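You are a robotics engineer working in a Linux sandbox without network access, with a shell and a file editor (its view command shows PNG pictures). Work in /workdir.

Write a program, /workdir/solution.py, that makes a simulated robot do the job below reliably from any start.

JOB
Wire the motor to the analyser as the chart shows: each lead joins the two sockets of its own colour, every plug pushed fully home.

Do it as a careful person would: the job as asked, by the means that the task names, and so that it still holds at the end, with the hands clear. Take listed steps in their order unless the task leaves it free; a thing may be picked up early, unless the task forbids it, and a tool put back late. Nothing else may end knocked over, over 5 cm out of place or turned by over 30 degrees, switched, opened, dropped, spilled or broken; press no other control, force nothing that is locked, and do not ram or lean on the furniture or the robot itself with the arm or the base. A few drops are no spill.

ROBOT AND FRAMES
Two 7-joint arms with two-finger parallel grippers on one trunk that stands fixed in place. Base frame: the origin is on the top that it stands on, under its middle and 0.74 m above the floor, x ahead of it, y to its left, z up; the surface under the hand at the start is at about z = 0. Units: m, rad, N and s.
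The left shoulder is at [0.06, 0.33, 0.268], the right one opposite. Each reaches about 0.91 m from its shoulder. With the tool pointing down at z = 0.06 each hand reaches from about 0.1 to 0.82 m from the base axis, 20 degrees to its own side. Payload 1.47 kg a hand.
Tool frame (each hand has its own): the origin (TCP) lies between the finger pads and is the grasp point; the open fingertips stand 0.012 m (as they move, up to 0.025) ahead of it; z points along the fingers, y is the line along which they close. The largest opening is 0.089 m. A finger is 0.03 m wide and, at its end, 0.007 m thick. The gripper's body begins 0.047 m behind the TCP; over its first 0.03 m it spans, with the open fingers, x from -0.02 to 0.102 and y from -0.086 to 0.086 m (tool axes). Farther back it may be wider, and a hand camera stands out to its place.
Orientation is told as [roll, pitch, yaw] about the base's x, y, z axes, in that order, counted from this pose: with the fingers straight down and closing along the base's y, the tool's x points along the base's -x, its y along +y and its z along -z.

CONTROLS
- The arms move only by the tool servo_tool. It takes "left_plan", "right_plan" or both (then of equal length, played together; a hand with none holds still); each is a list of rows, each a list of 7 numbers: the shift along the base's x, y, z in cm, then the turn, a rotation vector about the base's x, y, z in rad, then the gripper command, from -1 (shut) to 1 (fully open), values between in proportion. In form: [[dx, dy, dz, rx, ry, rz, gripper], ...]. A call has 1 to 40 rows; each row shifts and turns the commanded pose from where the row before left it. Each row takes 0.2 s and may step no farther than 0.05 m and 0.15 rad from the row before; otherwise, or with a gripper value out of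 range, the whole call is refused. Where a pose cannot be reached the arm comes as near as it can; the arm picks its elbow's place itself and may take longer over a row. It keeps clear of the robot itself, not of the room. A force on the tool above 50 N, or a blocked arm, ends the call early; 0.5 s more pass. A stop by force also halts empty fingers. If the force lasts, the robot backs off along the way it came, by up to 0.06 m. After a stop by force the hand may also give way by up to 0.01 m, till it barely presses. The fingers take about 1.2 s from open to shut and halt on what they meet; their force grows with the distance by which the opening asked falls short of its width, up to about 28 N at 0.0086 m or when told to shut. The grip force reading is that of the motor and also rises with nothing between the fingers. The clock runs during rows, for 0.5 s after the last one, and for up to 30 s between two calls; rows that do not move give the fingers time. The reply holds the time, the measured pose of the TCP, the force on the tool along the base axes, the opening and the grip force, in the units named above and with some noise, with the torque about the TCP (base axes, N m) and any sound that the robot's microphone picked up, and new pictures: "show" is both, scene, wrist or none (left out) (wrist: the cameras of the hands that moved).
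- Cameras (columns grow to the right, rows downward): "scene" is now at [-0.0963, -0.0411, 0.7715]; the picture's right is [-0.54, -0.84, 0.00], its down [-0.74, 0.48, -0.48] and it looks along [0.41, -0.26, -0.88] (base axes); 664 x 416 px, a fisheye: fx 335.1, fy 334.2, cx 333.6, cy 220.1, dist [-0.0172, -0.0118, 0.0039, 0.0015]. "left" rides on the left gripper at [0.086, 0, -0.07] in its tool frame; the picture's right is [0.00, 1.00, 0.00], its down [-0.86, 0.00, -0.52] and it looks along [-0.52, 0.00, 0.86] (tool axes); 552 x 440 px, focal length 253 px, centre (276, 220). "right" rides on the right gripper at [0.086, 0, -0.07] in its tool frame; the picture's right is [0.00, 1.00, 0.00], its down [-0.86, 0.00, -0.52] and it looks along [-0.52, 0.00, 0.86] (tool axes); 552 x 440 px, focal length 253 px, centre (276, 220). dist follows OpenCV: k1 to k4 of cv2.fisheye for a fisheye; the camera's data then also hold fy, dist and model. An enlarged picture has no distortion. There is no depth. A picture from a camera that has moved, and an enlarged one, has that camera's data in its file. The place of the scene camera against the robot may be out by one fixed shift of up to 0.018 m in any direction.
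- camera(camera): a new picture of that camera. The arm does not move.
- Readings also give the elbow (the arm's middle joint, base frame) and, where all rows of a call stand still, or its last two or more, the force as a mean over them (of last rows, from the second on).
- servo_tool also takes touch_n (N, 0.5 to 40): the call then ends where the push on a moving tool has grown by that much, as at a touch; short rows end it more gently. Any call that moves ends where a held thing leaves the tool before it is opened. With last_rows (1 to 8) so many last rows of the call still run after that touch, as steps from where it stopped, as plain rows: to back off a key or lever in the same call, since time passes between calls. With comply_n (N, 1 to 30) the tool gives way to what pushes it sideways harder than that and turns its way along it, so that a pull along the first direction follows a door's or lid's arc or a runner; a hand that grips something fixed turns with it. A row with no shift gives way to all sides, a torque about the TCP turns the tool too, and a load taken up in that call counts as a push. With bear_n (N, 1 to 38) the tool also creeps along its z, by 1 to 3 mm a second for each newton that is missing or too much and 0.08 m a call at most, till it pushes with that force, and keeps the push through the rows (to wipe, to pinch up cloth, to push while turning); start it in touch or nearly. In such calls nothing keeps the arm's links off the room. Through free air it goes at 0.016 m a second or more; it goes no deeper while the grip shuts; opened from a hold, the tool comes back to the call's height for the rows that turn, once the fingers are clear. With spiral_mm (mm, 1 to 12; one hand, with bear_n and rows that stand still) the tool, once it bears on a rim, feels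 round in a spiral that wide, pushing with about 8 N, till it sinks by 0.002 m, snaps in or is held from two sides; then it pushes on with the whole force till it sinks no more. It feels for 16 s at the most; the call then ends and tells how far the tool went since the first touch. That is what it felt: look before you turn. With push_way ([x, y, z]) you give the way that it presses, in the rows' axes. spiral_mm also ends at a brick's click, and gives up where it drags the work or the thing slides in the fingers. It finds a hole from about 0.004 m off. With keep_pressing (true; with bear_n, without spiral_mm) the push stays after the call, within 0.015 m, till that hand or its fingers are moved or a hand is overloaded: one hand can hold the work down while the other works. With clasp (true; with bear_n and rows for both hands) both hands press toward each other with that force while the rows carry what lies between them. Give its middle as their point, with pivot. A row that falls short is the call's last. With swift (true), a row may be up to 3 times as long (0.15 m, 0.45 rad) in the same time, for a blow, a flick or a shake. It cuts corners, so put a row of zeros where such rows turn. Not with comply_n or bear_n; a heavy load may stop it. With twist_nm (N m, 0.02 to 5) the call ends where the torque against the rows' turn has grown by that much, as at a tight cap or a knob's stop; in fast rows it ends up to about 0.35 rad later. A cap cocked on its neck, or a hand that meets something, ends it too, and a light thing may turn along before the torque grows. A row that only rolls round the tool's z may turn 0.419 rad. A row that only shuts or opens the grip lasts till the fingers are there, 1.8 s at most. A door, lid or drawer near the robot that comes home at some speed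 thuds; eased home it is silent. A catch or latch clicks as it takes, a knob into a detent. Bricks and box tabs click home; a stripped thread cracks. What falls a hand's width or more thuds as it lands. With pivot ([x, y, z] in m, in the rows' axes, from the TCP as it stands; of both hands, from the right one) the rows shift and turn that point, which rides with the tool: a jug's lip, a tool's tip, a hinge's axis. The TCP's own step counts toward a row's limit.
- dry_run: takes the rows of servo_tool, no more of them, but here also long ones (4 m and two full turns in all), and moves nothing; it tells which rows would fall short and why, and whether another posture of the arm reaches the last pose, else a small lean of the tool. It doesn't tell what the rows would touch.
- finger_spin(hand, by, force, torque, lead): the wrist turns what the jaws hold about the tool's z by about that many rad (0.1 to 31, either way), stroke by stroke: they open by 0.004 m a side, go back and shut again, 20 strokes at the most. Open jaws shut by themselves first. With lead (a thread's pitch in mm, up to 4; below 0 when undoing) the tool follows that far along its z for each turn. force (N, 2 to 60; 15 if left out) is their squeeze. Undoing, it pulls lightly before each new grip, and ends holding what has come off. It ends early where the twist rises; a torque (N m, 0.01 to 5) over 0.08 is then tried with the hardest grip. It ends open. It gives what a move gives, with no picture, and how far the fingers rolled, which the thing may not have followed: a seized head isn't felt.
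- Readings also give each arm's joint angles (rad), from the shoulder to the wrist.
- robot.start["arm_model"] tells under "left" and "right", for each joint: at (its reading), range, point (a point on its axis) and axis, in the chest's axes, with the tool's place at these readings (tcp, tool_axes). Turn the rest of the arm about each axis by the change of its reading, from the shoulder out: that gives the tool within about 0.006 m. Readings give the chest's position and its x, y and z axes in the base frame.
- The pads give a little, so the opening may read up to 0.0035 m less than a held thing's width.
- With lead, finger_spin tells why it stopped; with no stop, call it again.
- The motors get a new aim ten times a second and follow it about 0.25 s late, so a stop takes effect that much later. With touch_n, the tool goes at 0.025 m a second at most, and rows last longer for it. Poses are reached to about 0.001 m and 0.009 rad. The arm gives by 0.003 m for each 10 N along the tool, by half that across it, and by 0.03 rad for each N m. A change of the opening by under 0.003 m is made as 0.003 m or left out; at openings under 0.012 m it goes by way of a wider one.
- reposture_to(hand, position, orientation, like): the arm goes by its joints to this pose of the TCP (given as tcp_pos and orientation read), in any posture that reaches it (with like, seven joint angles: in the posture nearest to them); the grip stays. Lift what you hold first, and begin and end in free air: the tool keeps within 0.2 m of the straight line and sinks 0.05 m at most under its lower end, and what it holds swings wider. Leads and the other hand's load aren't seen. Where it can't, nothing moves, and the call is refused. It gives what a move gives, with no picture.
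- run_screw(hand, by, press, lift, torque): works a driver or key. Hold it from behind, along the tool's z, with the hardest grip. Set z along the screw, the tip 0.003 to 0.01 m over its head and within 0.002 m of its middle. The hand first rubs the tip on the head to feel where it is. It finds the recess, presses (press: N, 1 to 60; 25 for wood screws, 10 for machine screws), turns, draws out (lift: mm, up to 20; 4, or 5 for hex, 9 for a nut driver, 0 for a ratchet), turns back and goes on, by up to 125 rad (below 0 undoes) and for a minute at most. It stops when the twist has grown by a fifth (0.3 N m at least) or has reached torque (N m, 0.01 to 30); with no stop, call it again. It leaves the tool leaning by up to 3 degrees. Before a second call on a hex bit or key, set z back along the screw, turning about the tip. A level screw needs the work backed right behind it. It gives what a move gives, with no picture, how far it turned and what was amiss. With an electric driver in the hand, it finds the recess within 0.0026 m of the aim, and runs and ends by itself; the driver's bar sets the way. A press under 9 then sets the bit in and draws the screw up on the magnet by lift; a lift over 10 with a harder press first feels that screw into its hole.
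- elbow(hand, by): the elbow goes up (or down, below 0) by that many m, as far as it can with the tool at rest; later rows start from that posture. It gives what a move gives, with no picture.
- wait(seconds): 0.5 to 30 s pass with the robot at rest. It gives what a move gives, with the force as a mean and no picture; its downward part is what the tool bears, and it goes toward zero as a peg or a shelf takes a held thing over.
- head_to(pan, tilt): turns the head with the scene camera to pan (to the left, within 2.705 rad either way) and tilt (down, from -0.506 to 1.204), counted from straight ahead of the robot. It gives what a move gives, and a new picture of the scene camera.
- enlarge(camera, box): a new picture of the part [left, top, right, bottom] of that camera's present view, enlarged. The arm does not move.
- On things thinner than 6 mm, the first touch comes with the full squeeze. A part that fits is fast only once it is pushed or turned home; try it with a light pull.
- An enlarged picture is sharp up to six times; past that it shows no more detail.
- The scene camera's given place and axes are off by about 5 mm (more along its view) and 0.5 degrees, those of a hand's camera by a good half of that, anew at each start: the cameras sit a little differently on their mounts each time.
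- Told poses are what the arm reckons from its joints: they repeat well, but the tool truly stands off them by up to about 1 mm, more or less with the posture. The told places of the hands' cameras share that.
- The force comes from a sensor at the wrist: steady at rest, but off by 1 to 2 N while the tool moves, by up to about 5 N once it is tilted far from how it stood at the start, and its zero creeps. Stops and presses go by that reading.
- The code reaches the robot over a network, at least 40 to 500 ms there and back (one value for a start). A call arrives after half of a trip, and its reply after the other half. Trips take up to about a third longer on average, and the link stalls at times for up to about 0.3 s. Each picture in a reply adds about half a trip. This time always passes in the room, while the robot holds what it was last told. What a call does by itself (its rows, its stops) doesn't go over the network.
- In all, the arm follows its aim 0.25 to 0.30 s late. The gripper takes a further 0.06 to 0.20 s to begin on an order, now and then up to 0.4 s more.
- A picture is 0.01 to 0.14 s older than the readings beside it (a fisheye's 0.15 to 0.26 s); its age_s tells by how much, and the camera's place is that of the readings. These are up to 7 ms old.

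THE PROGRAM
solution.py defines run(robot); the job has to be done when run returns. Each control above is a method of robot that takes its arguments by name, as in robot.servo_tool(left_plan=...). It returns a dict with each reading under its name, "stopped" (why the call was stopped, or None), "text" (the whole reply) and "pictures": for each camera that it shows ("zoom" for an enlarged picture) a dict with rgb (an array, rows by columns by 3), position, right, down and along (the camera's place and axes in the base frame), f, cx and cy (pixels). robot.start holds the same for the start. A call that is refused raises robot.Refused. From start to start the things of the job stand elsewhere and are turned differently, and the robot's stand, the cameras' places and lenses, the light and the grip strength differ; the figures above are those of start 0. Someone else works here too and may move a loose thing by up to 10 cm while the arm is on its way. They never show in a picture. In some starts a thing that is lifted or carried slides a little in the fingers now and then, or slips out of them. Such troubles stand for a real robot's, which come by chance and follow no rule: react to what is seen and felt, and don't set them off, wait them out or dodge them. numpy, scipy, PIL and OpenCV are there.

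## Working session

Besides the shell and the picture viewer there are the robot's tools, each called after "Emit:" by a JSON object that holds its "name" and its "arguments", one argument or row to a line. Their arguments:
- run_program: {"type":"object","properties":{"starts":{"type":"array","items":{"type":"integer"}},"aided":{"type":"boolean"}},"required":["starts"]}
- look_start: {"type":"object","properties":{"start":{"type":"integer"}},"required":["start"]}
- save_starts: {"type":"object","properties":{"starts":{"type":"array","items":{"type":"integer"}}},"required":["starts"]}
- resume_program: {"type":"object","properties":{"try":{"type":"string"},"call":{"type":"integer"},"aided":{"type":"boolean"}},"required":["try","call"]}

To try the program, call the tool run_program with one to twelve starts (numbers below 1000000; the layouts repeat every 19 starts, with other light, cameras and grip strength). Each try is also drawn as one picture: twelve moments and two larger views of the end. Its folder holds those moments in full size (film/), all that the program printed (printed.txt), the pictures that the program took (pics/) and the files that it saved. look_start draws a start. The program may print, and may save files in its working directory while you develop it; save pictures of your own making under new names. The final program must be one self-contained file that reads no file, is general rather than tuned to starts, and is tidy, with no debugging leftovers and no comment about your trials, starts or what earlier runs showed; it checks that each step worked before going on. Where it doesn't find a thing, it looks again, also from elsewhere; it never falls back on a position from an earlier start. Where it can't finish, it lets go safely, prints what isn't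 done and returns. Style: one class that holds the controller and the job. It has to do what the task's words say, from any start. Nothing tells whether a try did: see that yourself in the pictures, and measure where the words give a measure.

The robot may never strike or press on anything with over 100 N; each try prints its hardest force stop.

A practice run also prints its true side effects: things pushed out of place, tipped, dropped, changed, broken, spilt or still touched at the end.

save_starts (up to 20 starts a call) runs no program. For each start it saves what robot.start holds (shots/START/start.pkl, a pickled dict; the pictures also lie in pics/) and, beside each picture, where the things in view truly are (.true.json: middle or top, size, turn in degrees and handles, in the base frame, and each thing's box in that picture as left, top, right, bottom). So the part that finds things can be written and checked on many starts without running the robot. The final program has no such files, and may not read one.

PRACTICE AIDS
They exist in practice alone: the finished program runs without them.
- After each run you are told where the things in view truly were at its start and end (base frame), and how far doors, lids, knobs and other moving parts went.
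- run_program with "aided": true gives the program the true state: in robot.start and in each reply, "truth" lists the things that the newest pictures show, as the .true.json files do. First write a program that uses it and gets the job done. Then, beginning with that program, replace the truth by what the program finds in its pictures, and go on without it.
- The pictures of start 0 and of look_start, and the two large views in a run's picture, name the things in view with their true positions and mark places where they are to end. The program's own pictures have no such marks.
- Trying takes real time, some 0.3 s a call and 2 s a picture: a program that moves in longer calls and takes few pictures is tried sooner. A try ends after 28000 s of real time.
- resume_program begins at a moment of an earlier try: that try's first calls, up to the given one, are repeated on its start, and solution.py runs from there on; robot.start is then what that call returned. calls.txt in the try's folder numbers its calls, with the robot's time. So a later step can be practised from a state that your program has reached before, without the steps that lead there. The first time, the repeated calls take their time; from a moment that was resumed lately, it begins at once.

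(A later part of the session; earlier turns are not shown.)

```bash
cd /workdir; cat dev/parts/20_class.py dev/parts/30_arm.py dev/parts/40_look.py
```

```text
class Wiring:
    def __init__(self, robot):
        self.robot = robot
        self.troubles = (RuntimeError, ValueError, cv2.error, robot.Refused)
        self.now = robot.start
        model = robot.start["arm_model"]
        self.shoulder = {h: np.add(robot.start["chest position"], model[h]["point"][0]) for h in HANDS}
        self.limits = {h: np.array(model[h]["range"]) for h in HANDS}
        self.opening = {h: FULL_WIDTH for h in HANDS}
        self.snapped = False
        self.random = np.random.default_rng(0)
        self.grips = dict.fromkeys(HANDS)
        self.dangling = []
        self.mount_error = {camera: np.zeros(6) for camera in (*HANDS, "scene")}
        self.last_view = {camera: self.as_view(camera, robot.start["pictures"][camera]) for camera in HANDS}
        self.room = [box(low, high) for low, high in POST_BOXES]
        self.rig = None
        self.sockets = {}
        self.plugged = []
        self.loose = {}
        self.setbacks = dict.fromkeys(LEADS, 0)
        self.tried = []

    def open_sockets(self, lead):
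        return [(lead, block) for block in ROUND_SOCKETS if (lead, block) not in self.plugged]

    def socket_pose(self, name, rig=None):
        origin, axes = rig or self.rig
        return origin + axes @ (ROW, self.sockets[name], FACE), axes

    # ------------------------------------------------------------------ arm model

    def frames(self, hand, q):
        q = np.asarray(q, float)
        R = np.broadcast_to(np.eye(3), q.shape[:-1] + (3, 3))
        t = np.broadcast_to(self.shoulder[hand], q.shape[:-1] + (3,))
        Rs, ts = [R], [t]
        for i, point in enumerate(JOINT_POINTS):
            after = R @ (about(1, q[..., i]) if i % 2 else about(2, MIRROR[hand] * q[..., i]))
            t = t + (R - after) @ point
            R = after
            Rs.append(R)
            ts.append(t)
        return np.stack(Rs, -3), np.stack(ts, -2)

    def forward(self, hand, q):
        R, t = self.frames(hand, q)
        return R[..., 7, :, :] @ TCP + t[..., 7, :], R[..., 7, :, :] @ TOOL_AT_ZERO

    def balls(self, hand, q):
        R, t = self.frames(hand, q)
        local = np.vstack([LINK_BALLS[:, 1:4] * [1, MIRROR[hand], 1], TCP + HAND_BALLS[:, :3] @ TOOL_AT_ZERO])
        return apply(R[..., BALL_LINK, :, :], local) + t[..., BALL_LINK, :]

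    def postures(self, hand, p, R, step=0.06):
        """All sets of joint angles that reach a pose, sampled along the last joint."""
        s = MIRROR[hand]
        low, high = self.limits[hand].T
        q7 = np.tile(np.arange(low[6], high[6], step), 4)
        branch, flip = np.repeat([[1, -1, 1, -1], [1, 1, -1, -1]], len(q7) // 4, axis=1)
        R6 = R @ TOOL_AT_ZERO @ about(2, -s * q7)
        reach = p + R6 @ (WRIST - TCP) - self.shoulder[hand]
        fore = WRIST - ELBOW
        a, b = np.linalg.norm(ELBOW), np.linalg.norm(fore)
        with np.errstate(invalid="ignore", divide="ignore"):
            q4 = np.arccos(((reach ** 2).sum(1) - a * a - b * b) / (2 * a * b))
            q4 += np.arctan2(ELBOW[0], ELBOW[2]) - np.arctan2(fore[0], fore[2])
            R4 = about(1, q4)
            u0, u = unit(ELBOW + R4 @ fore), unit(reach)
            cos = (R4[:, :, 2] * u0).sum(1)
            n0 = unit(R4[:, :, 2] - cos[:, None] * u0)
            along = (R6[:, :, 1] * u).sum(1)
            across = unit(R6[:, :, 1] - along[:, None] * u)
            c = -cos * along / np.sqrt((1 - cos ** 2) * (1 - along ** 2))
            n = c[:, None] * across + (branch * np.sqrt(1 - c * c))[:, None] * np.cross(u, across)
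        R3 = np.stack([u, n, np.cross(u, n)], -1) @ np.stack([u0, n0, np.cross(u0, n0)], -2)
        rest = np.swapaxes(R3 @ R4, 1, 2) @ R6
        q = np.column_stack([
            s * np.arctan2(flip * R3[:, 1, 2], flip * R3[:, 0, 2]), flip * np.arccos(np.clip(R3[:, 2, 2], -1, 1)),
            s * np.arctan2(flip * R3[:, 2, 1], -flip * R3[:, 2, 0]), q4,
            s * np.arctan2(-rest[:, 0, 1], rest[:, 1, 1]), np.arctan2(-rest[:, 2, 0], rest[:, 2, 2]), q7])
        return q[((q > low) & (q < high)).all(1)]

    def jacobian(self, hand, q):
        """The tool's pose in postures q, and how each joint shifts and turns it."""
        Rs, ts = self.frames(hand, q)
        tcp = Rs[..., 7, :, :] @ TCP + ts[..., 7, :]
        axes = np.stack([Rs[..., i, :, 1] if i % 2 else MIRROR[hand] * Rs[..., i, :, 2] for i in range(7)], -2)
        points = apply(Rs[..., :7, :, :], JOINT_POINTS) + ts[..., :7, :]
        return tcp, Rs[..., 7, :, :] @ TOOL_AT_ZERO, np.concatenate([np.cross(axes, tcp[..., None, :] - points), axes], -1)

    def follow(self, hand, q, p, R):
        """The least joint motion from the postures q to a near pose, as the robot's servo makes it."""
        for _ in range(2):
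            tcp, axes, Jt = self.jacobian(hand, q)
            D = R @ np.swapaxes(axes, -1, -2)
            turn = (D - np.swapaxes(D, -1, -2))[..., [2, 0, 1], [1, 2, 0]] / 2
            miss = np.concatenate([p - tcp, turn], -1)[..., None]
            q = q + (Jt @ np.linalg.solve(np.swapaxes(Jt, -1, -2) @ Jt + 1e-5 * np.eye(6), miss))[..., 0]
        return q

    def play_left(self, hand, q):
        """How far postures are from the joints' ends, on the scale of a clearance."""
        low, high = self.limits[hand].T
        return 0.15 * (np.minimum(q - low, high - q).min(-1) - 0.04)

    def deftness(self, hand, q):
        """How far postures are from those in which the tool cannot move every way, on the scale of a clearance."""
        Jt = self.jacobian(hand, q)[2] * (1, 1, 1, 0.2, 0.2, 0.2)
        weakest = np.sqrt(np.abs(np.linalg.eigvalsh(np.swapaxes(Jt, -1, -2) @ Jt)[..., 0]))
        return np.minimum(0.4 * (weakest - 0.035), self.play_left(hand, q) - 0.006)

    def standing_plugs(self):
        return [box(*corners, *self.socket_pose(socket)) for socket in self.plugged for corners in STANDING_BOXES]

    def obstacles(self):
        rig = [box(low, high, *self.rig) for low, high in RIG_BOXES] if self.rig else []
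        return self.room + rig + self.standing_plugs()

    def clearance(self, hand, q, floor=0.0, alone=False):
        """Room to spare in postures q (m): to the world, the other arm and the arm itself."""
        balls = self.balls(hand, q)
        moving = BALL_LINK >= 2
        centres, reach = balls[..., moving, :], (BALL_RADIUS + BALL_MARGIN)[moving]
        others = self.balls(OTHER[hand], self.joints(OTHER[hand]))
        apart = (centres ** 2).sum(-1)[..., None] - 2 * centres @ others.T + (others ** 2).sum(-1)
        gap = np.minimum(box_gap(centres, self.obstacles()), (np.sqrt(apart) - BALL_RADIUS - 0.02).min(-1) + alone)
        gap = np.minimum(gap, centres[..., 2] - floor * (BALL_LINK[moving] >= 5))
        i, j = SELF_PAIRS
        own = np.linalg.norm(balls[..., i, :] - balls[..., j, :], axis=-1) - BALL_RADIUS[i] - BALL_RADIUS[j] - 0.01
        return np.minimum((gap - reach).min(-1), own.min(-1))

    def trace(self, hand, q, poses, leeway=0.0, alone=False):
        """Plays a way of the tool from the postures q. Gives the postures at its end and the least room on it.

        Poses out of reach count as a lack of room, and so do, less the leeway, joints that near their ends or race.
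        """
        q = np.array(q, float, ndmin=2)
        least = self.clearance(hand, q, alone=alone)
        for p, R in steps(poses, 0.035, 0.2):
            live = np.flatnonzero(least > -0.03)
            if not len(live):
                break
            after = self.follow(hand, q[live], p, R)
            ease = np.minimum(0.2 * (0.55 - np.abs(after - q[live]).max(-1)), self.play_left(hand, after))
            reach = 0.1 - 50 * np.linalg.norm(self.forward(hand, after)[0] - p, axis=-1)
            least[live] = np.min([least[live], ease + leeway, reach, self.clearance(hand, after, alone=alone)], 0)
            q[live] = after
        return q, least

    def free_air(self, hand, q):
        """Clearance of a hand that has to stay above the cords and away from a hanging lead."""
        p, R = self.forward(hand, q)
        tips = p + 0.005 * R[..., 2]
        fingers = np.minimum(box_gap(tips, self.obstacles()) - 0.045, tips[..., 2] - 0.02 - CORD_HEIGHT)
        parts = np.concatenate([self.balls(hand, q), tips[..., None, :]], -2)
        cord = (box_gap(parts, self.dangling) - np.r_[BALL_RADIUS, 0.055]).min(-1)
        return np.min([self.clearance(hand, q, CORD_HEIGHT - 0.02), fingers, cord, self.play_left(hand, q)], 0)

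    def route(self, hand, start, goal):
        """Postures to pass on a free way by the joints, or None."""
        t = np.linspace(0, 1, 16)[:, None, None]
        need = min(0.005, *(self.free_air(hand, np.array([start, goal])) - 0.004))
        if self.free_air(hand, start + 0.5 * np.r_[t, t + 1] * (goal - start)).min() >= need:
            return [goal]
        for spread in (0.1, 0.25, 0.5, 0.9):
            share = self.random.uniform(0, 1, (80, 7))
            vias = (1 - share) * (start + goal) / 2 + share * PARKED + self.random.normal(0, spread, (80, 7))
            vias = vias[self.free_air(hand, vias) > 0.015]
            for end in (start, goal):
                vias = vias[self.free_air(hand, end + t * (vias - end)).min(0) >= need]
            if len(vias):
                length = np.abs(vias - start).max(1) + np.abs(vias - goal).max(1)
                return [vias[length.argmin()], goal]
        return None

    # ------------------------------------------------------------------ moving

    def joints(self, hand):
        return np.array(self.now[hand + "_joint angles"])

    def pose(self, hand):
        turn = Rotation.from_euler("xyz", self.now[hand + "_orientation"]).as_matrix()
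        return np.array(self.now[hand + "_tcp_pos"]), turn @ TOOL_DOWN

    def force(self, hand):
        return np.array(self.now[hand + "_ft_force"])

    def width(self, hand):
        return self.now[hand + "_width"]

    def play(self, hand, rows, **options):
        """Runs rows of shift (m) and turn. Returns why they were stopped, if they were."""
        grip = float(np.clip(2 * self.opening[hand] / FULL_WIDTH - 1, -1, 1))
        rows = [[float(x) for x in (*np.multiply(row[:3], 100), *row[3:], grip)] for row in rows]
        self.now = self.robot.servo_tool(**{hand + "_plan": rows}, **options)
        self.snapped |= "snap" in self.now["text"]
        return self.now["stopped"]

    def is_free(self, hand, *poses):
        """Whether the tool can go through the poses from where it is."""
        room = self.trace(hand, self.joints(hand), [self.pose(hand), *poses], leeway=0.06)[1][0]
        return room >= min(-0.008, self.clearance(hand, self.joints(hand)) - 0.002)

    def glide(self, hand, *poses, pace=0.03, touch=None):
        """Moves the tool through the poses while its way is free. Tells whether it met something, when it feels.

        The arm picks its elbow's place itself, so a long way is checked anew stretch by stretch.
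        """
        way = steps([self.pose(hand), *poses], pace, min(0.14, 8 * pace))
        stretch = min(40, round(0.12 / pace))
        last = self.pose(hand)
        for first in range(0, len(way), stretch):
            if not self.is_free(hand, *(way[first:] if first else poses)):
                raise RuntimeError("the arm's way is not free")
            part = way[first:first + stretch]
            rows = [np.r_[p1 - p0, turn_between(R0, R1)] for (p0, R0), (p1, R1) in zip([last, *part], part)]
            stopped = self.play(hand, rows, **({"touch_n": touch} if touch else {}))
            if stopped and touch and "as much as was asked" in stopped:
                return True
            if stopped:
                raise RuntimeError(stopped)
            last = part[-1]
            if np.linalg.norm(self.pose(hand)[0] - last[0]) > 0.015:
                raise RuntimeError("the arm fell short")
        return False

    def shift(self, hand, by, **options):
        p, R = self.pose(hand)
        return self.glide(hand, (p + by, R), **options)

    def set_opening(self, hand, width):
        self.opening[hand] = width
        self.play(hand, [STILL] * 2)

    def travel(self, hand, goal):
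        """Takes a hand to a posture through free air."""
        way = self.route(hand, self.joints(hand), goal)
        if way is None:
            raise RuntimeError("no free way for the arm")
        for end in way:
            start = self.joints(hand)
            t = np.linspace(0, 1, 13)[:, None]
            tips = self.forward(hand, start + t * (end - start))[0]
            bow = np.linalg.norm(tips - tips[0] - t * (tips[-1] - tips[0]), axis=1).max()
            sag = min(tips[0, 2], tips[-1, 2]) - tips[:, 2].min()
            parts = int(np.ceil(np.sqrt(max(bow / 0.15, sag / 0.035, 1e-6))))
            for q in np.linspace(start, end, parts + 1)[1:]:
                p, R = self.forward(hand, q)
                angles = Rotation.from_matrix(R @ TOOL_DOWN).as_euler("xyz")
                self.now = self.robot.reposture_to(
                    hand=hand, position=p.tolist(), orientation=angles.tolist(), like=q.tolist())
                if self.now["stopped"]:
                    raise RuntimeError(self.now["stopped"])

    def park(self, hand):
        if np.abs(self.joints(hand) - PARKED)[:6].max() > 0.1:
            self.travel(hand, np.r_[PARKED[:6], np.clip(self.joints(hand)[6], -2.6, 2.6)])

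    def easiest(self, hand, postures, spare):
        """How good postures are: roomy first, then near to where the arm is."""
        away = np.abs(postures - self.joints(hand))
        return np.minimum(spare, 0.03) - 0.004 * away[:, :6].max(1) - 0.001 * away.sum(1)

    def go_to(self, hand, p, R):
        postures = self.postures(hand, p, R)
        spare = self.free_air(hand, postures)
        if not (spare > 0).any():
            return False
        postures, spare = postures[spare > 0], spare[spare > 0]
        return self.attempt(self.travel, hand, postures[self.easiest(hand, postures, spare).argmax()])

    # ------------------------------------------------------------------ pictures

    def as_view(self, camera, picture):
        view = dict(picture, camera=camera, position=np.array(picture["position"]),
                    axes=np.column_stack([picture["right"], picture["down"], picture["along"]]),
                    image=levelled(picture["rgb"]), mount=np.eye(3))
        if camera in HANDS:
            view["tcp"], view["mount"] = self.pose(camera)
            view["width"] = self.width(camera)
        return corrected(view, self.mount_error[camera])

    def see(self, camera):
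        self.last_view[camera] = self.as_view(camera, self.robot.camera(camera=camera)["pictures"][camera])
        return self.last_view[camera]

    def zoom(self, camera, target, size):
        """An enlarged view that spans `size` metres round a point."""
        whole = self.last_view[camera]
        if camera in HANDS:
            p, R = self.pose(camera)
            target = whole["tcp"] + whole["mount"] @ R.T @ (target - p)
        limit = np.array(whole["image"].shape[1::-1])
        side = np.clip(size * whole["f"] / np.linalg.norm(target - whole["position"]), limit[0] / 6, limit[1])
        span = np.array([side, side * limit[1] / limit[0] if camera in HANDS else side])
        corner = np.clip(project(whole, target) - span / 2, 0, limit - span)
        reply = self.robot.enlarge(camera=camera, box=[int(x) for x in (*corner, *(corner + span))])
        return self.as_view(camera, reply["pictures"]["zoom"])

    def look_from(self, hand, target, yaw, distance=0.3):
        """Brings the hand's camera over a point, with the fingers down and out of its sight."""
        R = tool_axes(yaw, 0)
        return self.go_to(hand, target - R @ (CAMERA_PLACE + distance * unit((-0.42, 0, 1))), R)
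```

```bash
cd /workdir; cat dev/parts/45_survey.py dev/parts/50_find.py dev/parts/55_plan.py
```

```text
    # ------------------------------------------------------------------ the bench

    def find_room(self, view):
        """Takes the table's left and far edges for walls, and finds the chart's foot."""
        grid = level_grid((0.4, 0.05, 0), (0.6, 0.75), 0.004)
        green = paint(sample(view, grid), "green")
        top = cv2.morphologyEx(np.uint8(green > 0.5), cv2.MORPH_OPEN, np.ones((5, 5)))
        _, labels, stats, _ = cv2.connectedComponentsWithStats(top)
        points = grid[(labels > 0) & (stats[labels, cv2.CC_STAT_AREA] > 0.1 * top.sum())][:, :2]
        yaw = np.radians((cv2.minAreaRect(points.astype(np.float32))[2] + 45) % 90 - 45)
        axes = about(2, yaw)
        high = np.percentile(points @ axes[:2, :2], 99.7, axis=0)
        self.room = [box(*corners) for corners in POST_BOXES]
        self.room += [box((high[0], -2, -1), (3, 2, 2), axes=axes), box((-2, high[1], -1), (2, 3, 2), axes=axes)]
        w = CHART_HALF
        foot = stencil(0.004, (-0.02, 0.016, -w - 0.025, w + 0.025, -1), (0, 0.016, -w, w, 1))
        score, yaws = search(paint(sample(view, grid), "white") - green, foot, np.radians(np.arange(-40, 41, 2)))
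        cell = np.unravel_index(score.argmax(), score.shape)
        if score[cell] < 0.9:
            raise RuntimeError("the chart is not seen")
        board = about(2, yaws[cell]) @ about(1, CHART_LEAN)
        self.room.append(box((0, -w, 0), (0.1, w, CHART_LENGTH), grid[cell], board))

    def find_rig(self, view):
        """Finds the rig anew by its white blocks and coloured rings."""
        grid = level_grid((0.32, 0, FACE), (0.3, 0.42), 0.003)
        colours = sample(view, grid)
        blocks = stencil(0.003, (-0.07, 0.07, -0.155, 0.155, -1),
                         (-0.06, -0.02, 0.014, 0.142, 1), (-0.06, 0.058, -0.142, -0.012, 1))
        rings = stencil(0.003, (ROW - 0.016, ROW + 0.016, -0.14, 0.14, -1),
                        *((ROW - 0.007, ROW + 0.007, y - 0.007, y + 0.007, 1) for y in sum(ROUND_SOCKETS.values(), ())))
        best = -np.inf
        for yaw in np.radians(np.arange(-45, 46, 2.5)):
            score = search(paint(colours, "white"), blocks, [yaw])[0] + search(paint(colours, "vivid"), rings, [yaw])[0]
            if score.max() > best:
                best, pose = score.max(), (grid[np.unravel_index(score.argmax(), score.shape)] - FACE * UP, about(2, yaw))
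        if best < 0.6:
            raise RuntimeError("the rig is not seen")
        return pose

    def fit_rig(self, views, rig, reaches=NEAR):
        """The rig's pose fitted to views, and the best share of its marks that a view shows in place."""
        parts = rig_parts()
        x, shares = fit(lambda x: [(view, parts, nudged(rig, x)) for view in views],
                        [0.005, 0.005, 0.001, 0.002, 0.002, 0.02], reaches)
        return nudged(rig, x), max(shares)

    def calibrate(self, hand):
        """Finds how a hand's camera sits on its mount, from views of the rig from two sides."""
        origin, axes = self.rig
        views = []
        for turn in (0, np.pi, np.pi / 2, -np.pi / 2):
            row, yaw = origin + axes @ (ROW, 0, FACE), heading(axes[:, 0]) + turn
            if len(views) < 2 and (self.look_from(hand, row, yaw, 0.27) or self.look_from(hand, row, yaw, 0.33)):
                views.append(self.zoom(hand, origin + FACE * UP, 0.45))
        self.park(hand)
        if not views:
            raise RuntimeError("the %s hand gets no view of the rig" % hand)
        found = [self.find_rig(view) for view in views]
        rig, parts = (np.mean([p for p, _ in found], 0), found[0][1]), rig_parts()

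        def arrange(x):
            p, R = nudged(rig, np.r_[x[:2], 0, 0, 0, x[2]])
            return [(corrected(view, x[3:9]), parts, (p + slack, R)) for view, slack in zip(views, x[9:].reshape(-1, 3))]

        x, shares = fit(arrange, [0.01, 0.01, 0.05] + [0.003] * 3 + [0.005] * 3 + [0.0005] * 3 * len(views), ROUGH)
        if min(shares) < 0.3:
            raise RuntimeError("the %s hand's views of the rig disagree" % hand)
        self.mount_error[hand] += x[3:9]
        self.rig = nudged(rig, np.r_[x[:2], 0, 0, 0, x[2]])

    def overview(self, x=0.24):
        """Enlarged views of the left and the right half of the bench."""
        for hand in HANDS:
            self.park(hand)
        return [self.zoom("scene", np.array([x, y, 0]), 0.5) for y in (0.21, -0.21)]

    def survey(self):
        """Clears the view, finds the bench, sets the cameras right and reads the sockets' colours."""
        side = max((self.balls("left", self.joints("left"))[:, 1] + BALL_RADIUS).max(), 0.47) + 0.025
        self.room = self.room[:len(POST_BOXES)] + [box((-2, side, -1), (2, 3, 2))]
        for hand in HANDS:
            self.park(hand)
        self.now = self.robot.head_to(pan=0, tilt=1.15)
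        whole = self.see("scene")
        self.find_room(whole)
        self.rig = self.find_rig(whole)
        for hand in HANDS:
            self.calibrate(hand)
        whole, halves, parts = self.see("scene"), self.overview(), rig_parts()
        offset = np.r_[self.rig[0] - self.find_rig(whole)[0], 0, 0, 0]
        x, shares = fit(lambda x: [(corrected(view, offset + x), parts, self.rig) for view in halves],
                        [0.01] * 3 + [0.009] * 3, ROUGH)
        if np.linalg.norm(offset) > 0.04 or max(shares) < 0.3:
            raise RuntimeError("the rig has moved")
        self.mount_error["scene"] += offset + x
        self.find_room(corrected(whole, offset + x))
        self.read_sockets([corrected(view, offset + x) for view in halves])

    def read_sockets(self, views):
        origin, axes = self.rig
        for block, places in ROUND_SOCKETS.items():
            rings = np.array([solid((FACE, (ROW, y) + 0.0065 * circle(16))) for y in places]) @ axes.T + origin
            seen = {lead: sum(paint(sample(view, rings), lead).mean(1) for view in views) for lead in PHASES}
            order = max(permutations(PHASES), key=lambda order: sum(seen[lead][k] for k, lead in enumerate(order)))
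            if sum(seen[lead][k] > 0.2 for k, lead in enumerate(order)) < 2:
                raise RuntimeError("the sockets' colours are not seen")
            self.sockets.update({(lead, block): y for lead, y in zip(order, places)})
            self.sockets["black", block] = FLAT_SOCKETS[block]

    # ------------------------------------------------------------------ finding plugs

    def known_things(self):
        """The corners of what may look like a plug from above: the post, the chart, the rig's parts, plugs in place."""
        origin, axes = self.rig
        boxes = self.room[:len(POST_BOXES)] + self.room[-1:] + [box(*RIG_BOXES[-1], *self.rig)] + self.standing_plugs()
        return [box_corners(*b) for b in boxes] + [origin + corners @ axes.T for corners, _ in rig_parts()]

    def paint_map(self, view, lead, middle, known):
        """A picture of the lead's paint, of pin metal and of thick spots of the paint, without what is known."""
        if view["camera"] in HANDS:
            known = known + [view["tcp"] + hull @ view["mount"].T for hull in finger_hulls(view["width"])]
        own = paint(view["image"], lead)
        metal = paint(view["image"], "silver" if lead == "black" else "gold") * (1 - own * (lead == "black"))
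        for corners in known:
            if ((corners - view["position"]) @ view["axes"][:, 2] > 0.01).all():
                cv2.fillConvexPoly(own, cv2.convexHull(project(view, corners).clip(-2e4, 2e4).astype(np.int32)), 0)
        pixel = np.linalg.norm(middle - view["position"]) / view["f"]
        near, wide = (cv2.GaussianBlur(own, (0, 0), blur / pixel) for blur in (0.0035, 0.012))
        return view, cv2.GaussianBlur(np.dstack([own, metal, near - 0.7 * wide]), (0, 0), 0.0005 / pixel)

    def guesses(self, views, lead, middle, half, heights, tilts, known):
        """Rough poses of plugs round a point, best first."""
        maps = [self.paint_map(view, lead, middle, known) for view in views]
        plan = level_grid(middle * (1, 1, 0), half, 0.003)
        grid = np.stack([plan + z * UP for z in heights])
        thick = np.min([np.nan_to_num(sample(view, grid, colours)[..., 2]) for view, colours in maps], 0)
        cells = np.argwhere(thick > 0.3)
        spots, rank = grid[tuple(cells.T)], thick[tuple(cells.T)]
        ways = np.array([(np.cos(yaw) * np.cos(tilt), np.sin(yaw) * np.cos(tilt), -np.sin(tilt))
                         for yaw in np.arange(0, 2 * np.pi, 0.17) for tilt in tilts])
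        free = (1, 1, len(heights) > 1)
        found = []
        while len(spots) and len(found) < 16:
            spot = spots[rank.argmax()]
            others = np.linalg.norm(spots - spot, axis=1) > 0.014
            spots, rank = spots[others], rank[others]
            first = ways[likeness(maps, lead, np.tile(spot, (len(ways), 1)), ways).argmax()]
            for way in (first, first * (-1, -1, 1)):
                place = spot
                for wobble in (1, 0.5, 0.25):
                    places = place + np.r_[[(0, 0, 0)], self.random.normal(0, 0.004 * wobble, (150, 3))] * free
                    tried = unit(way + np.r_[[(0, 0, 0)], self.random.normal(0, 0.25 * wobble, (150, 3))] * free)
                    score = likeness(maps, lead, places, tried)
                    place, way = places[score.argmax()], tried[score.argmax()]
                found.append((score.max(), (place + 0.012 * way, plug_axes(way))))
        return [pose for score, pose in sorted(found, key=lambda f: -f[0]) if score > 0.55]

    def measure(self, views, lead, pose, lying=False, reaches=NEAR):
        """Fits a plug to the edges in views; older views may be off a little. Gives its pose and the share seen."""
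        parts = plug_parts(lead)

        def place(x):
            p, R = nudged(pose, x)
            return (np.r_[p[:2], rest_height(parts, R) + x[6]] if lying else p), R

        def arrange(x):
            p, R = place(x)
            return [(view, parts, (p + shift, R)) for view, shift in zip(views, np.r_[0, 0, 0, x[7:]].reshape(-1, 3))]

        spread = [0.01, 0.01, 0.01, 0.2, 0.2, 0.25 if lead == "black" else 0.1, 0.0003]
        for view in views[1:]:
            spread += [0.001 if view["camera"] in HANDS else 0.003] * 3
        x, shares = fit(arrange, spread, reaches)
        return place(x), shares

    def loose_plugs(self, views, lead, middle, half, most=2):
        """The loose plugs of a lead round a point as (share of the outline seen, pose), best first."""
        found = []
        searches = [(views[:1], [0.0065], (0, 0.33)), (views[:2], np.arange(0.007, 0.15, 0.004), np.arange(-0.6, 1.3, 0.3))]
        for used, heights, tilts in searches[:len(views)]:
            for p, R in self.guesses(used, lead, middle, half, heights, tilts, self.known_things())[:2 * most + 2]:
                if any(share > 0.6 and np.linalg.norm(p - pose[0]) < 0.026 for share, pose in found):
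                    continue
                for roll in (0, np.pi / 2) if lead == "black" else (0,):
                    pose, shares = self.measure(used, lead, (p, R @ about(2, roll)), len(used) == 1)
                    found.append((np.mean(shares), pose))
                    if found[-1][0] > 0.6:
                        break
            if sum(share > 0.6 for share, _ in found) >= most:
                break
        return distinct(sorted((f for f in found if f[0] > 0.3), key=lambda f: -f[0]), lambda f: f[1])[:most]

    def spot(self, views, lead, guess):
        """The pose of a plug that was seen near a guess, from a close view and an older one; or None."""
        pose, shares = self.measure(views, lead, guess, False)
        if shares[0] < 0.5 or min(shares) < 0.3:
            found = [pose for _, pose in self.loose_plugs(views, lead, guess[0], (0.06, 0.06))]
            if not found:
                return None
            pose = min(found, key=lambda pose: np.linalg.norm(pose[0] - guess[0]))
        return self.measure(views, lead, pose, True)[0] if is_lying(lead, pose) else pose

    def hanging_plug(self, hand, lead, swing):
        """The pose of the plug at the catching place, or None. Two views have the table behind it, a third is level."""
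        (p, R), tool = catching_way((CATCH_PLACE, pin_down(swing)))
        stands = [(p + 0.15 * UP + aside * R[:, 1], R) for aside in (0.045, -0.045)] + [(p, R)]
        self.get_ready(hand, lead, [*stands, tool])
        self.now = self.robot.wait(seconds=9)
        views = []
        for stand in stands:
            self.glide(hand, stand)
            views.append(self.zoom(hand, CATCH_PLACE, 0.25))
        heights = CATCH_PLACE[2] + np.arange(-0.08, 0.08, 0.004)
        found = [self.measure(views, lead, (place, axes @ about(2, roll)), False)
                 for place, axes in self.guesses(views[:2], lead, CATCH_PLACE, (0.09, 0.09), heights, (0.7, 1.1, 1.5), [])[:2]
                 for roll in (np.arange(4) * np.pi / 4 if lead == "black" else (0,))]
        if not found:
            return None
        pose, shares = self.measure(views, lead, max(found, key=lambda f: sum(f[1]))[0], False)
        return pose if np.median(shares) > 0.3 and sum(shares) > 0.9 and pose[1][2, 2] < -0.35 else None

    def close_views(self, target, size, count):
        """Up to `count` views of a place, each from another side."""
        views = []
        for hand in nearest_hands(target):
            for yaw in np.pi * np.array([1, 0.5, -0.5, 0.75, -0.75, 0]):
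                if len(views) < count and self.look_from(hand, target, yaw):
                    views.append(self.zoom(hand, target, size))
            self.park(hand)
        return views

    def search_for(self, lead):
        """Looks for a lead's plugs with the hands' cameras, all round the rig."""
        for offset in np.roll(HIDING_PLACES, self.setbacks[lead], 0):
            target = self.rig[0] + self.rig[1] @ offset
            views = self.close_views(target, 0.35, 2)
            found = self.loose_plugs(views, lead, target, (0.16, 0.16)) if views else []
            if any(share > 0.45 for share, _ in found):
                self.loose[lead] = [(pose, views[0]) for share, pose in found if share > 0.45]
                return

    def is_covered(self, lead):
        """Whether the overview shows a lead in pieces, as when another one lies on it."""
        if len(self.loose[lead]) < 2:
            return True
        view = self.loose[lead][0][1]
        pieces = cv2.connectedComponents(np.uint8(paint(view["image"], lead) > 0.3))[1]
        bodies = project(view, np.array([p - 0.005 * R[:, 2] for (p, R), _ in self.loose[lead]]))
        columns, rows = bodies.astype(int).clip(0, np.array(pieces.shape[::-1]) - 1).T
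        first, second = pieces[rows, columns]
        return first != second or first == 0

    # ------------------------------------------------------------------ planning

    def finger_room(self, tool, opening, boxes):
        """Room between the fingers at a pose and the table or boxes."""
        local = np.vstack([(FINGER_BALLS[:, :3] + (0, opening / 2, 0)) * (1, side, 1) for side in (-1, 1)])
        centres = tool[0] + local @ tool[1].T
        return (np.minimum(box_gap(centres, boxes), centres[:, 2]) - np.tile(FINGER_BALLS[:, 3], 2)).min()

    def top_grip(self, plug, manner):
        """The tool's pose for taking a loose plug from above in a manner, as deep as there is room; or None."""
        turn, lean, opening = manner
        R = tool_axes(heading(plug[1][:, 2]) + turn, lean)
        ends = PAD_CORNERS @ R.T
        p = plug[0] - 0.013 * plug[1][:, 2] - ends.mean(0) + np.ptp(ends[:, 2]) / 4 * UP
        tools = [(p + height * UP, R) for height in np.arange(-0.005, 0.0045, 0.0005)]
        return next((tool for tool in tools if self.finger_room(tool, opening, self.obstacles()) > 0.001), None)

    def tries_at(self, lead, plug):
        """The manners in which a plug has been tried where it lies now."""
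        return [manner for name, manner, p in self.tried if name == lead and np.linalg.norm(p - plug[0]) < 0.02]

    def pick_options(self, lead):
        """The grips on a lead's loose plugs: the least tried first, then those that are clear of other plugs."""
        options = []
        for plug, view in self.loose[lead]:
            neighbours = [box((-0.007, -0.0085, -0.03), (0.007, 0.0085, 0.01), *pose)
                          for plugs in self.loose.values() for pose, _ in plugs if pose is not plug]
            tries = self.tries_at(lead, plug)
            for manner in product((np.pi, 0), (0, 0.35, -0.35, 0.7, -0.7), (0.032, 0.023)):
                tool = self.top_grip(plug, manner)
                if tool and manner not in tries:
                    crowding = max(0.003 - self.finger_room(raised(tool, 0.003), manner[2], neighbours), 0)
                    cost = len(tries) + 100 * crowding + 0.3 * abs(manner[1]) - 10 * manner[2] + 20 * tool[0][2]
                    options.append((cost, plug, view, manner, tool))
        return [option[1:] for option in sorted(options, key=lambda option: option[0])]

    def pick_plans(self, lead):
        """Plans that bring a hand over a loose plug, down to it and up again with the whole lead."""
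        for plug, view, manner, tool in self.pick_options(lead):
            for hand in nearest_hands(plug[0]):
                postures = self.postures(hand, *tool, step=0.12)
                room = np.minimum(self.clearance(hand, postures), self.deftness(hand, postures))
                postures, room = postures[room > 0], room[room > 0]
                starts, down = self.trace(hand, postures, [tool, above(tool, CORD_HEIGHT + 0.04)])
                up = self.trace(hand, starts, [above(tool, CORD_HEIGHT + 0.04), self.lifted(hand, tool)])[1]
                room = np.min([room, down, up, self.free_air(hand, starts)], 0)
                if (room > 0).any():
                    best = self.easiest(hand, starts, 3 * room).argmax()
                    yield SimpleNamespace(plug=plug, view=view, manner=manner, hand=hand, start=starts[best], room=room[best])

    def lifted(self, hand, tool):
        """A pose over a grip from which the whole lead hangs, drawn a little toward easy reach."""
        easy = np.array([0.33, 0.25 * SIDE[hand], 0])
        return above((0.75 * tool[0] + 0.25 * easy, tool[1]), LIFTED)

    def seats(self, hand, socket):
        """Poses that a plug may have in a socket, with the gripper behind the row."""
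        p, R = self.socket_pose(socket)
        swings = (0,) if socket[0] == "black" else (0, 0.3, -0.3, 0.6, -0.6)
        return [(p, R @ pin_down(SIDE[hand] * swing)) for swing in swings]

    def lane(self, tool):
        """Poses that lead from a socket backward and up. Coming in by them, the hand pushes arched cords aside."""
        p, R = over = raised(tool, 0.03)
        tips, upright = p + 0.03 * R[:, 2], turned(0.5 * R[:, 1])
        places = tips + upright @ (p - tips) + np.arange(0.03, 0.125, 0.01)[:, None] * unit(R[:, 0] * (1, 1, 0))
        room = (box_gap(places[:, None] + BULK[:, :3] @ (upright @ R).T, self.room) - BULK[:, 3]).min(-1)
        entry = places[max((room > 0.015).sum() - 1, 0)], upright @ R
        return [over, entry, raised(entry, 0.09)]

    def ways_in(self, hand, postures, start, held, socket):
        """Plans that go from postures at a pose to a socket, with the room that each posture leaves."""
        for seat in self.seats(hand, socket):
            end = joined(seat, inverse(held))
            over, entry, _ = self.lane(end)
            way = [above(entry, np.clip(start[0][2], WAITING, CROSSING)), entry, over]
            seated, rooms = self.trace(hand, postures, [start, *way, end], alone=True)
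            rooms = np.minimum(rooms, self.deftness(hand, seated))
            if self.finger_room(end, 0.015, self.standing_plugs()) > -0.001:
                yield SimpleNamespace(seat=seat, way=way, rooms=rooms, room=rooms.max(initial=-1))

    def get_ready(self, hand, lead, *ways):
        """Takes a hand to the start of the first way that it can go, and on to a lead's socket. Gives that way."""
        for way in ways:
            postures = self.postures(hand, *way[0], step=0.1)
            ends, rooms = self.trace(hand, postures, way)
            rooms = np.min([rooms, self.free_air(hand, postures), self.deftness(hand, postures)], 0)
            if lead and (rooms > 0).any():
                plan = best_of(self.ways_in(hand, ends, way[-1], good_hold(), (lead, BLOCK[hand])))
                rooms = np.minimum(rooms, plan.rooms if plan else -1)
            if (rooms > 0).any():
                self.travel(hand, postures[self.easiest(hand, postures, 3 * rooms).argmax()])
                return way
        raise RuntimeError("the %s hand has no posture for its next moves" % hand)

    def holding_axes(self, hand, swing, lean):
        """The tool's axes with its body swung and leaning to the hand's own side, and the held cord leaving inward."""
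        flipped = pitch_of(self.grips[hand].held[1]) < 0
        return tool_axes(np.pi + SIDE[hand] * swing, -lean) @ about(2, np.pi * flipped)

    def holding_pose(self, hand, turn=0.0):
        """The pose from which a held lead hangs with its free plug at the catching place, turned so far."""
        R = about(0, -0.34 * SIDE[hand]) @ self.holding_axes(hand, np.pi / 2 + turn, 0)
        return CATCH_PLACE - free_end((np.zeros(3), R), self.grips[hand].held), R

    def turning(self, hand, start, end, dip=0.07):
        """The poses from one turn to another. They dip, since a plug that hangs still may not follow a small move."""
        turns = np.linspace(start, end, 1 + int(np.ceil(abs(end - start) / 0.3)))
        return [raised(self.holding_pose(hand, turn), -dip) for turn in turns] + [self.holding_pose(hand, end)]

    def turning_range(self, hand, start):
        """The least and the greatest turn that a holding hand can make with ease."""
        free = [start]
        for end in np.arange(-3.2, 2.1, 0.4):
            q, room = self.trace(hand, self.joints(hand), [self.pose(hand), *self.turning(hand, start, end)], alone=True)
            free += [end] * bool(min(room, self.deftness(hand, q)) > 0)
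        return min(free), max(free)

    def giving_pose(self, hand):
        """The pose in which a hand lets go of its end of a lead, when the other one holds it up."""
        return CATCH_PLACE + (0, 0.13 * SIDE[hand], 0.17), self.holding_axes(hand, np.pi / 2, 0.5)

    def waiting_pose(self, hand, socket):
        """Where a hand holds its plug while the other one works at a socket."""
        p, R = self.socket_pose(socket)
        return above((p + R @ (0.07, 0.17 * SIDE[hand], 0), R @ tool_axes(np.pi + SIDE[hand] * 1.3, -0.5)), WAITING)
```

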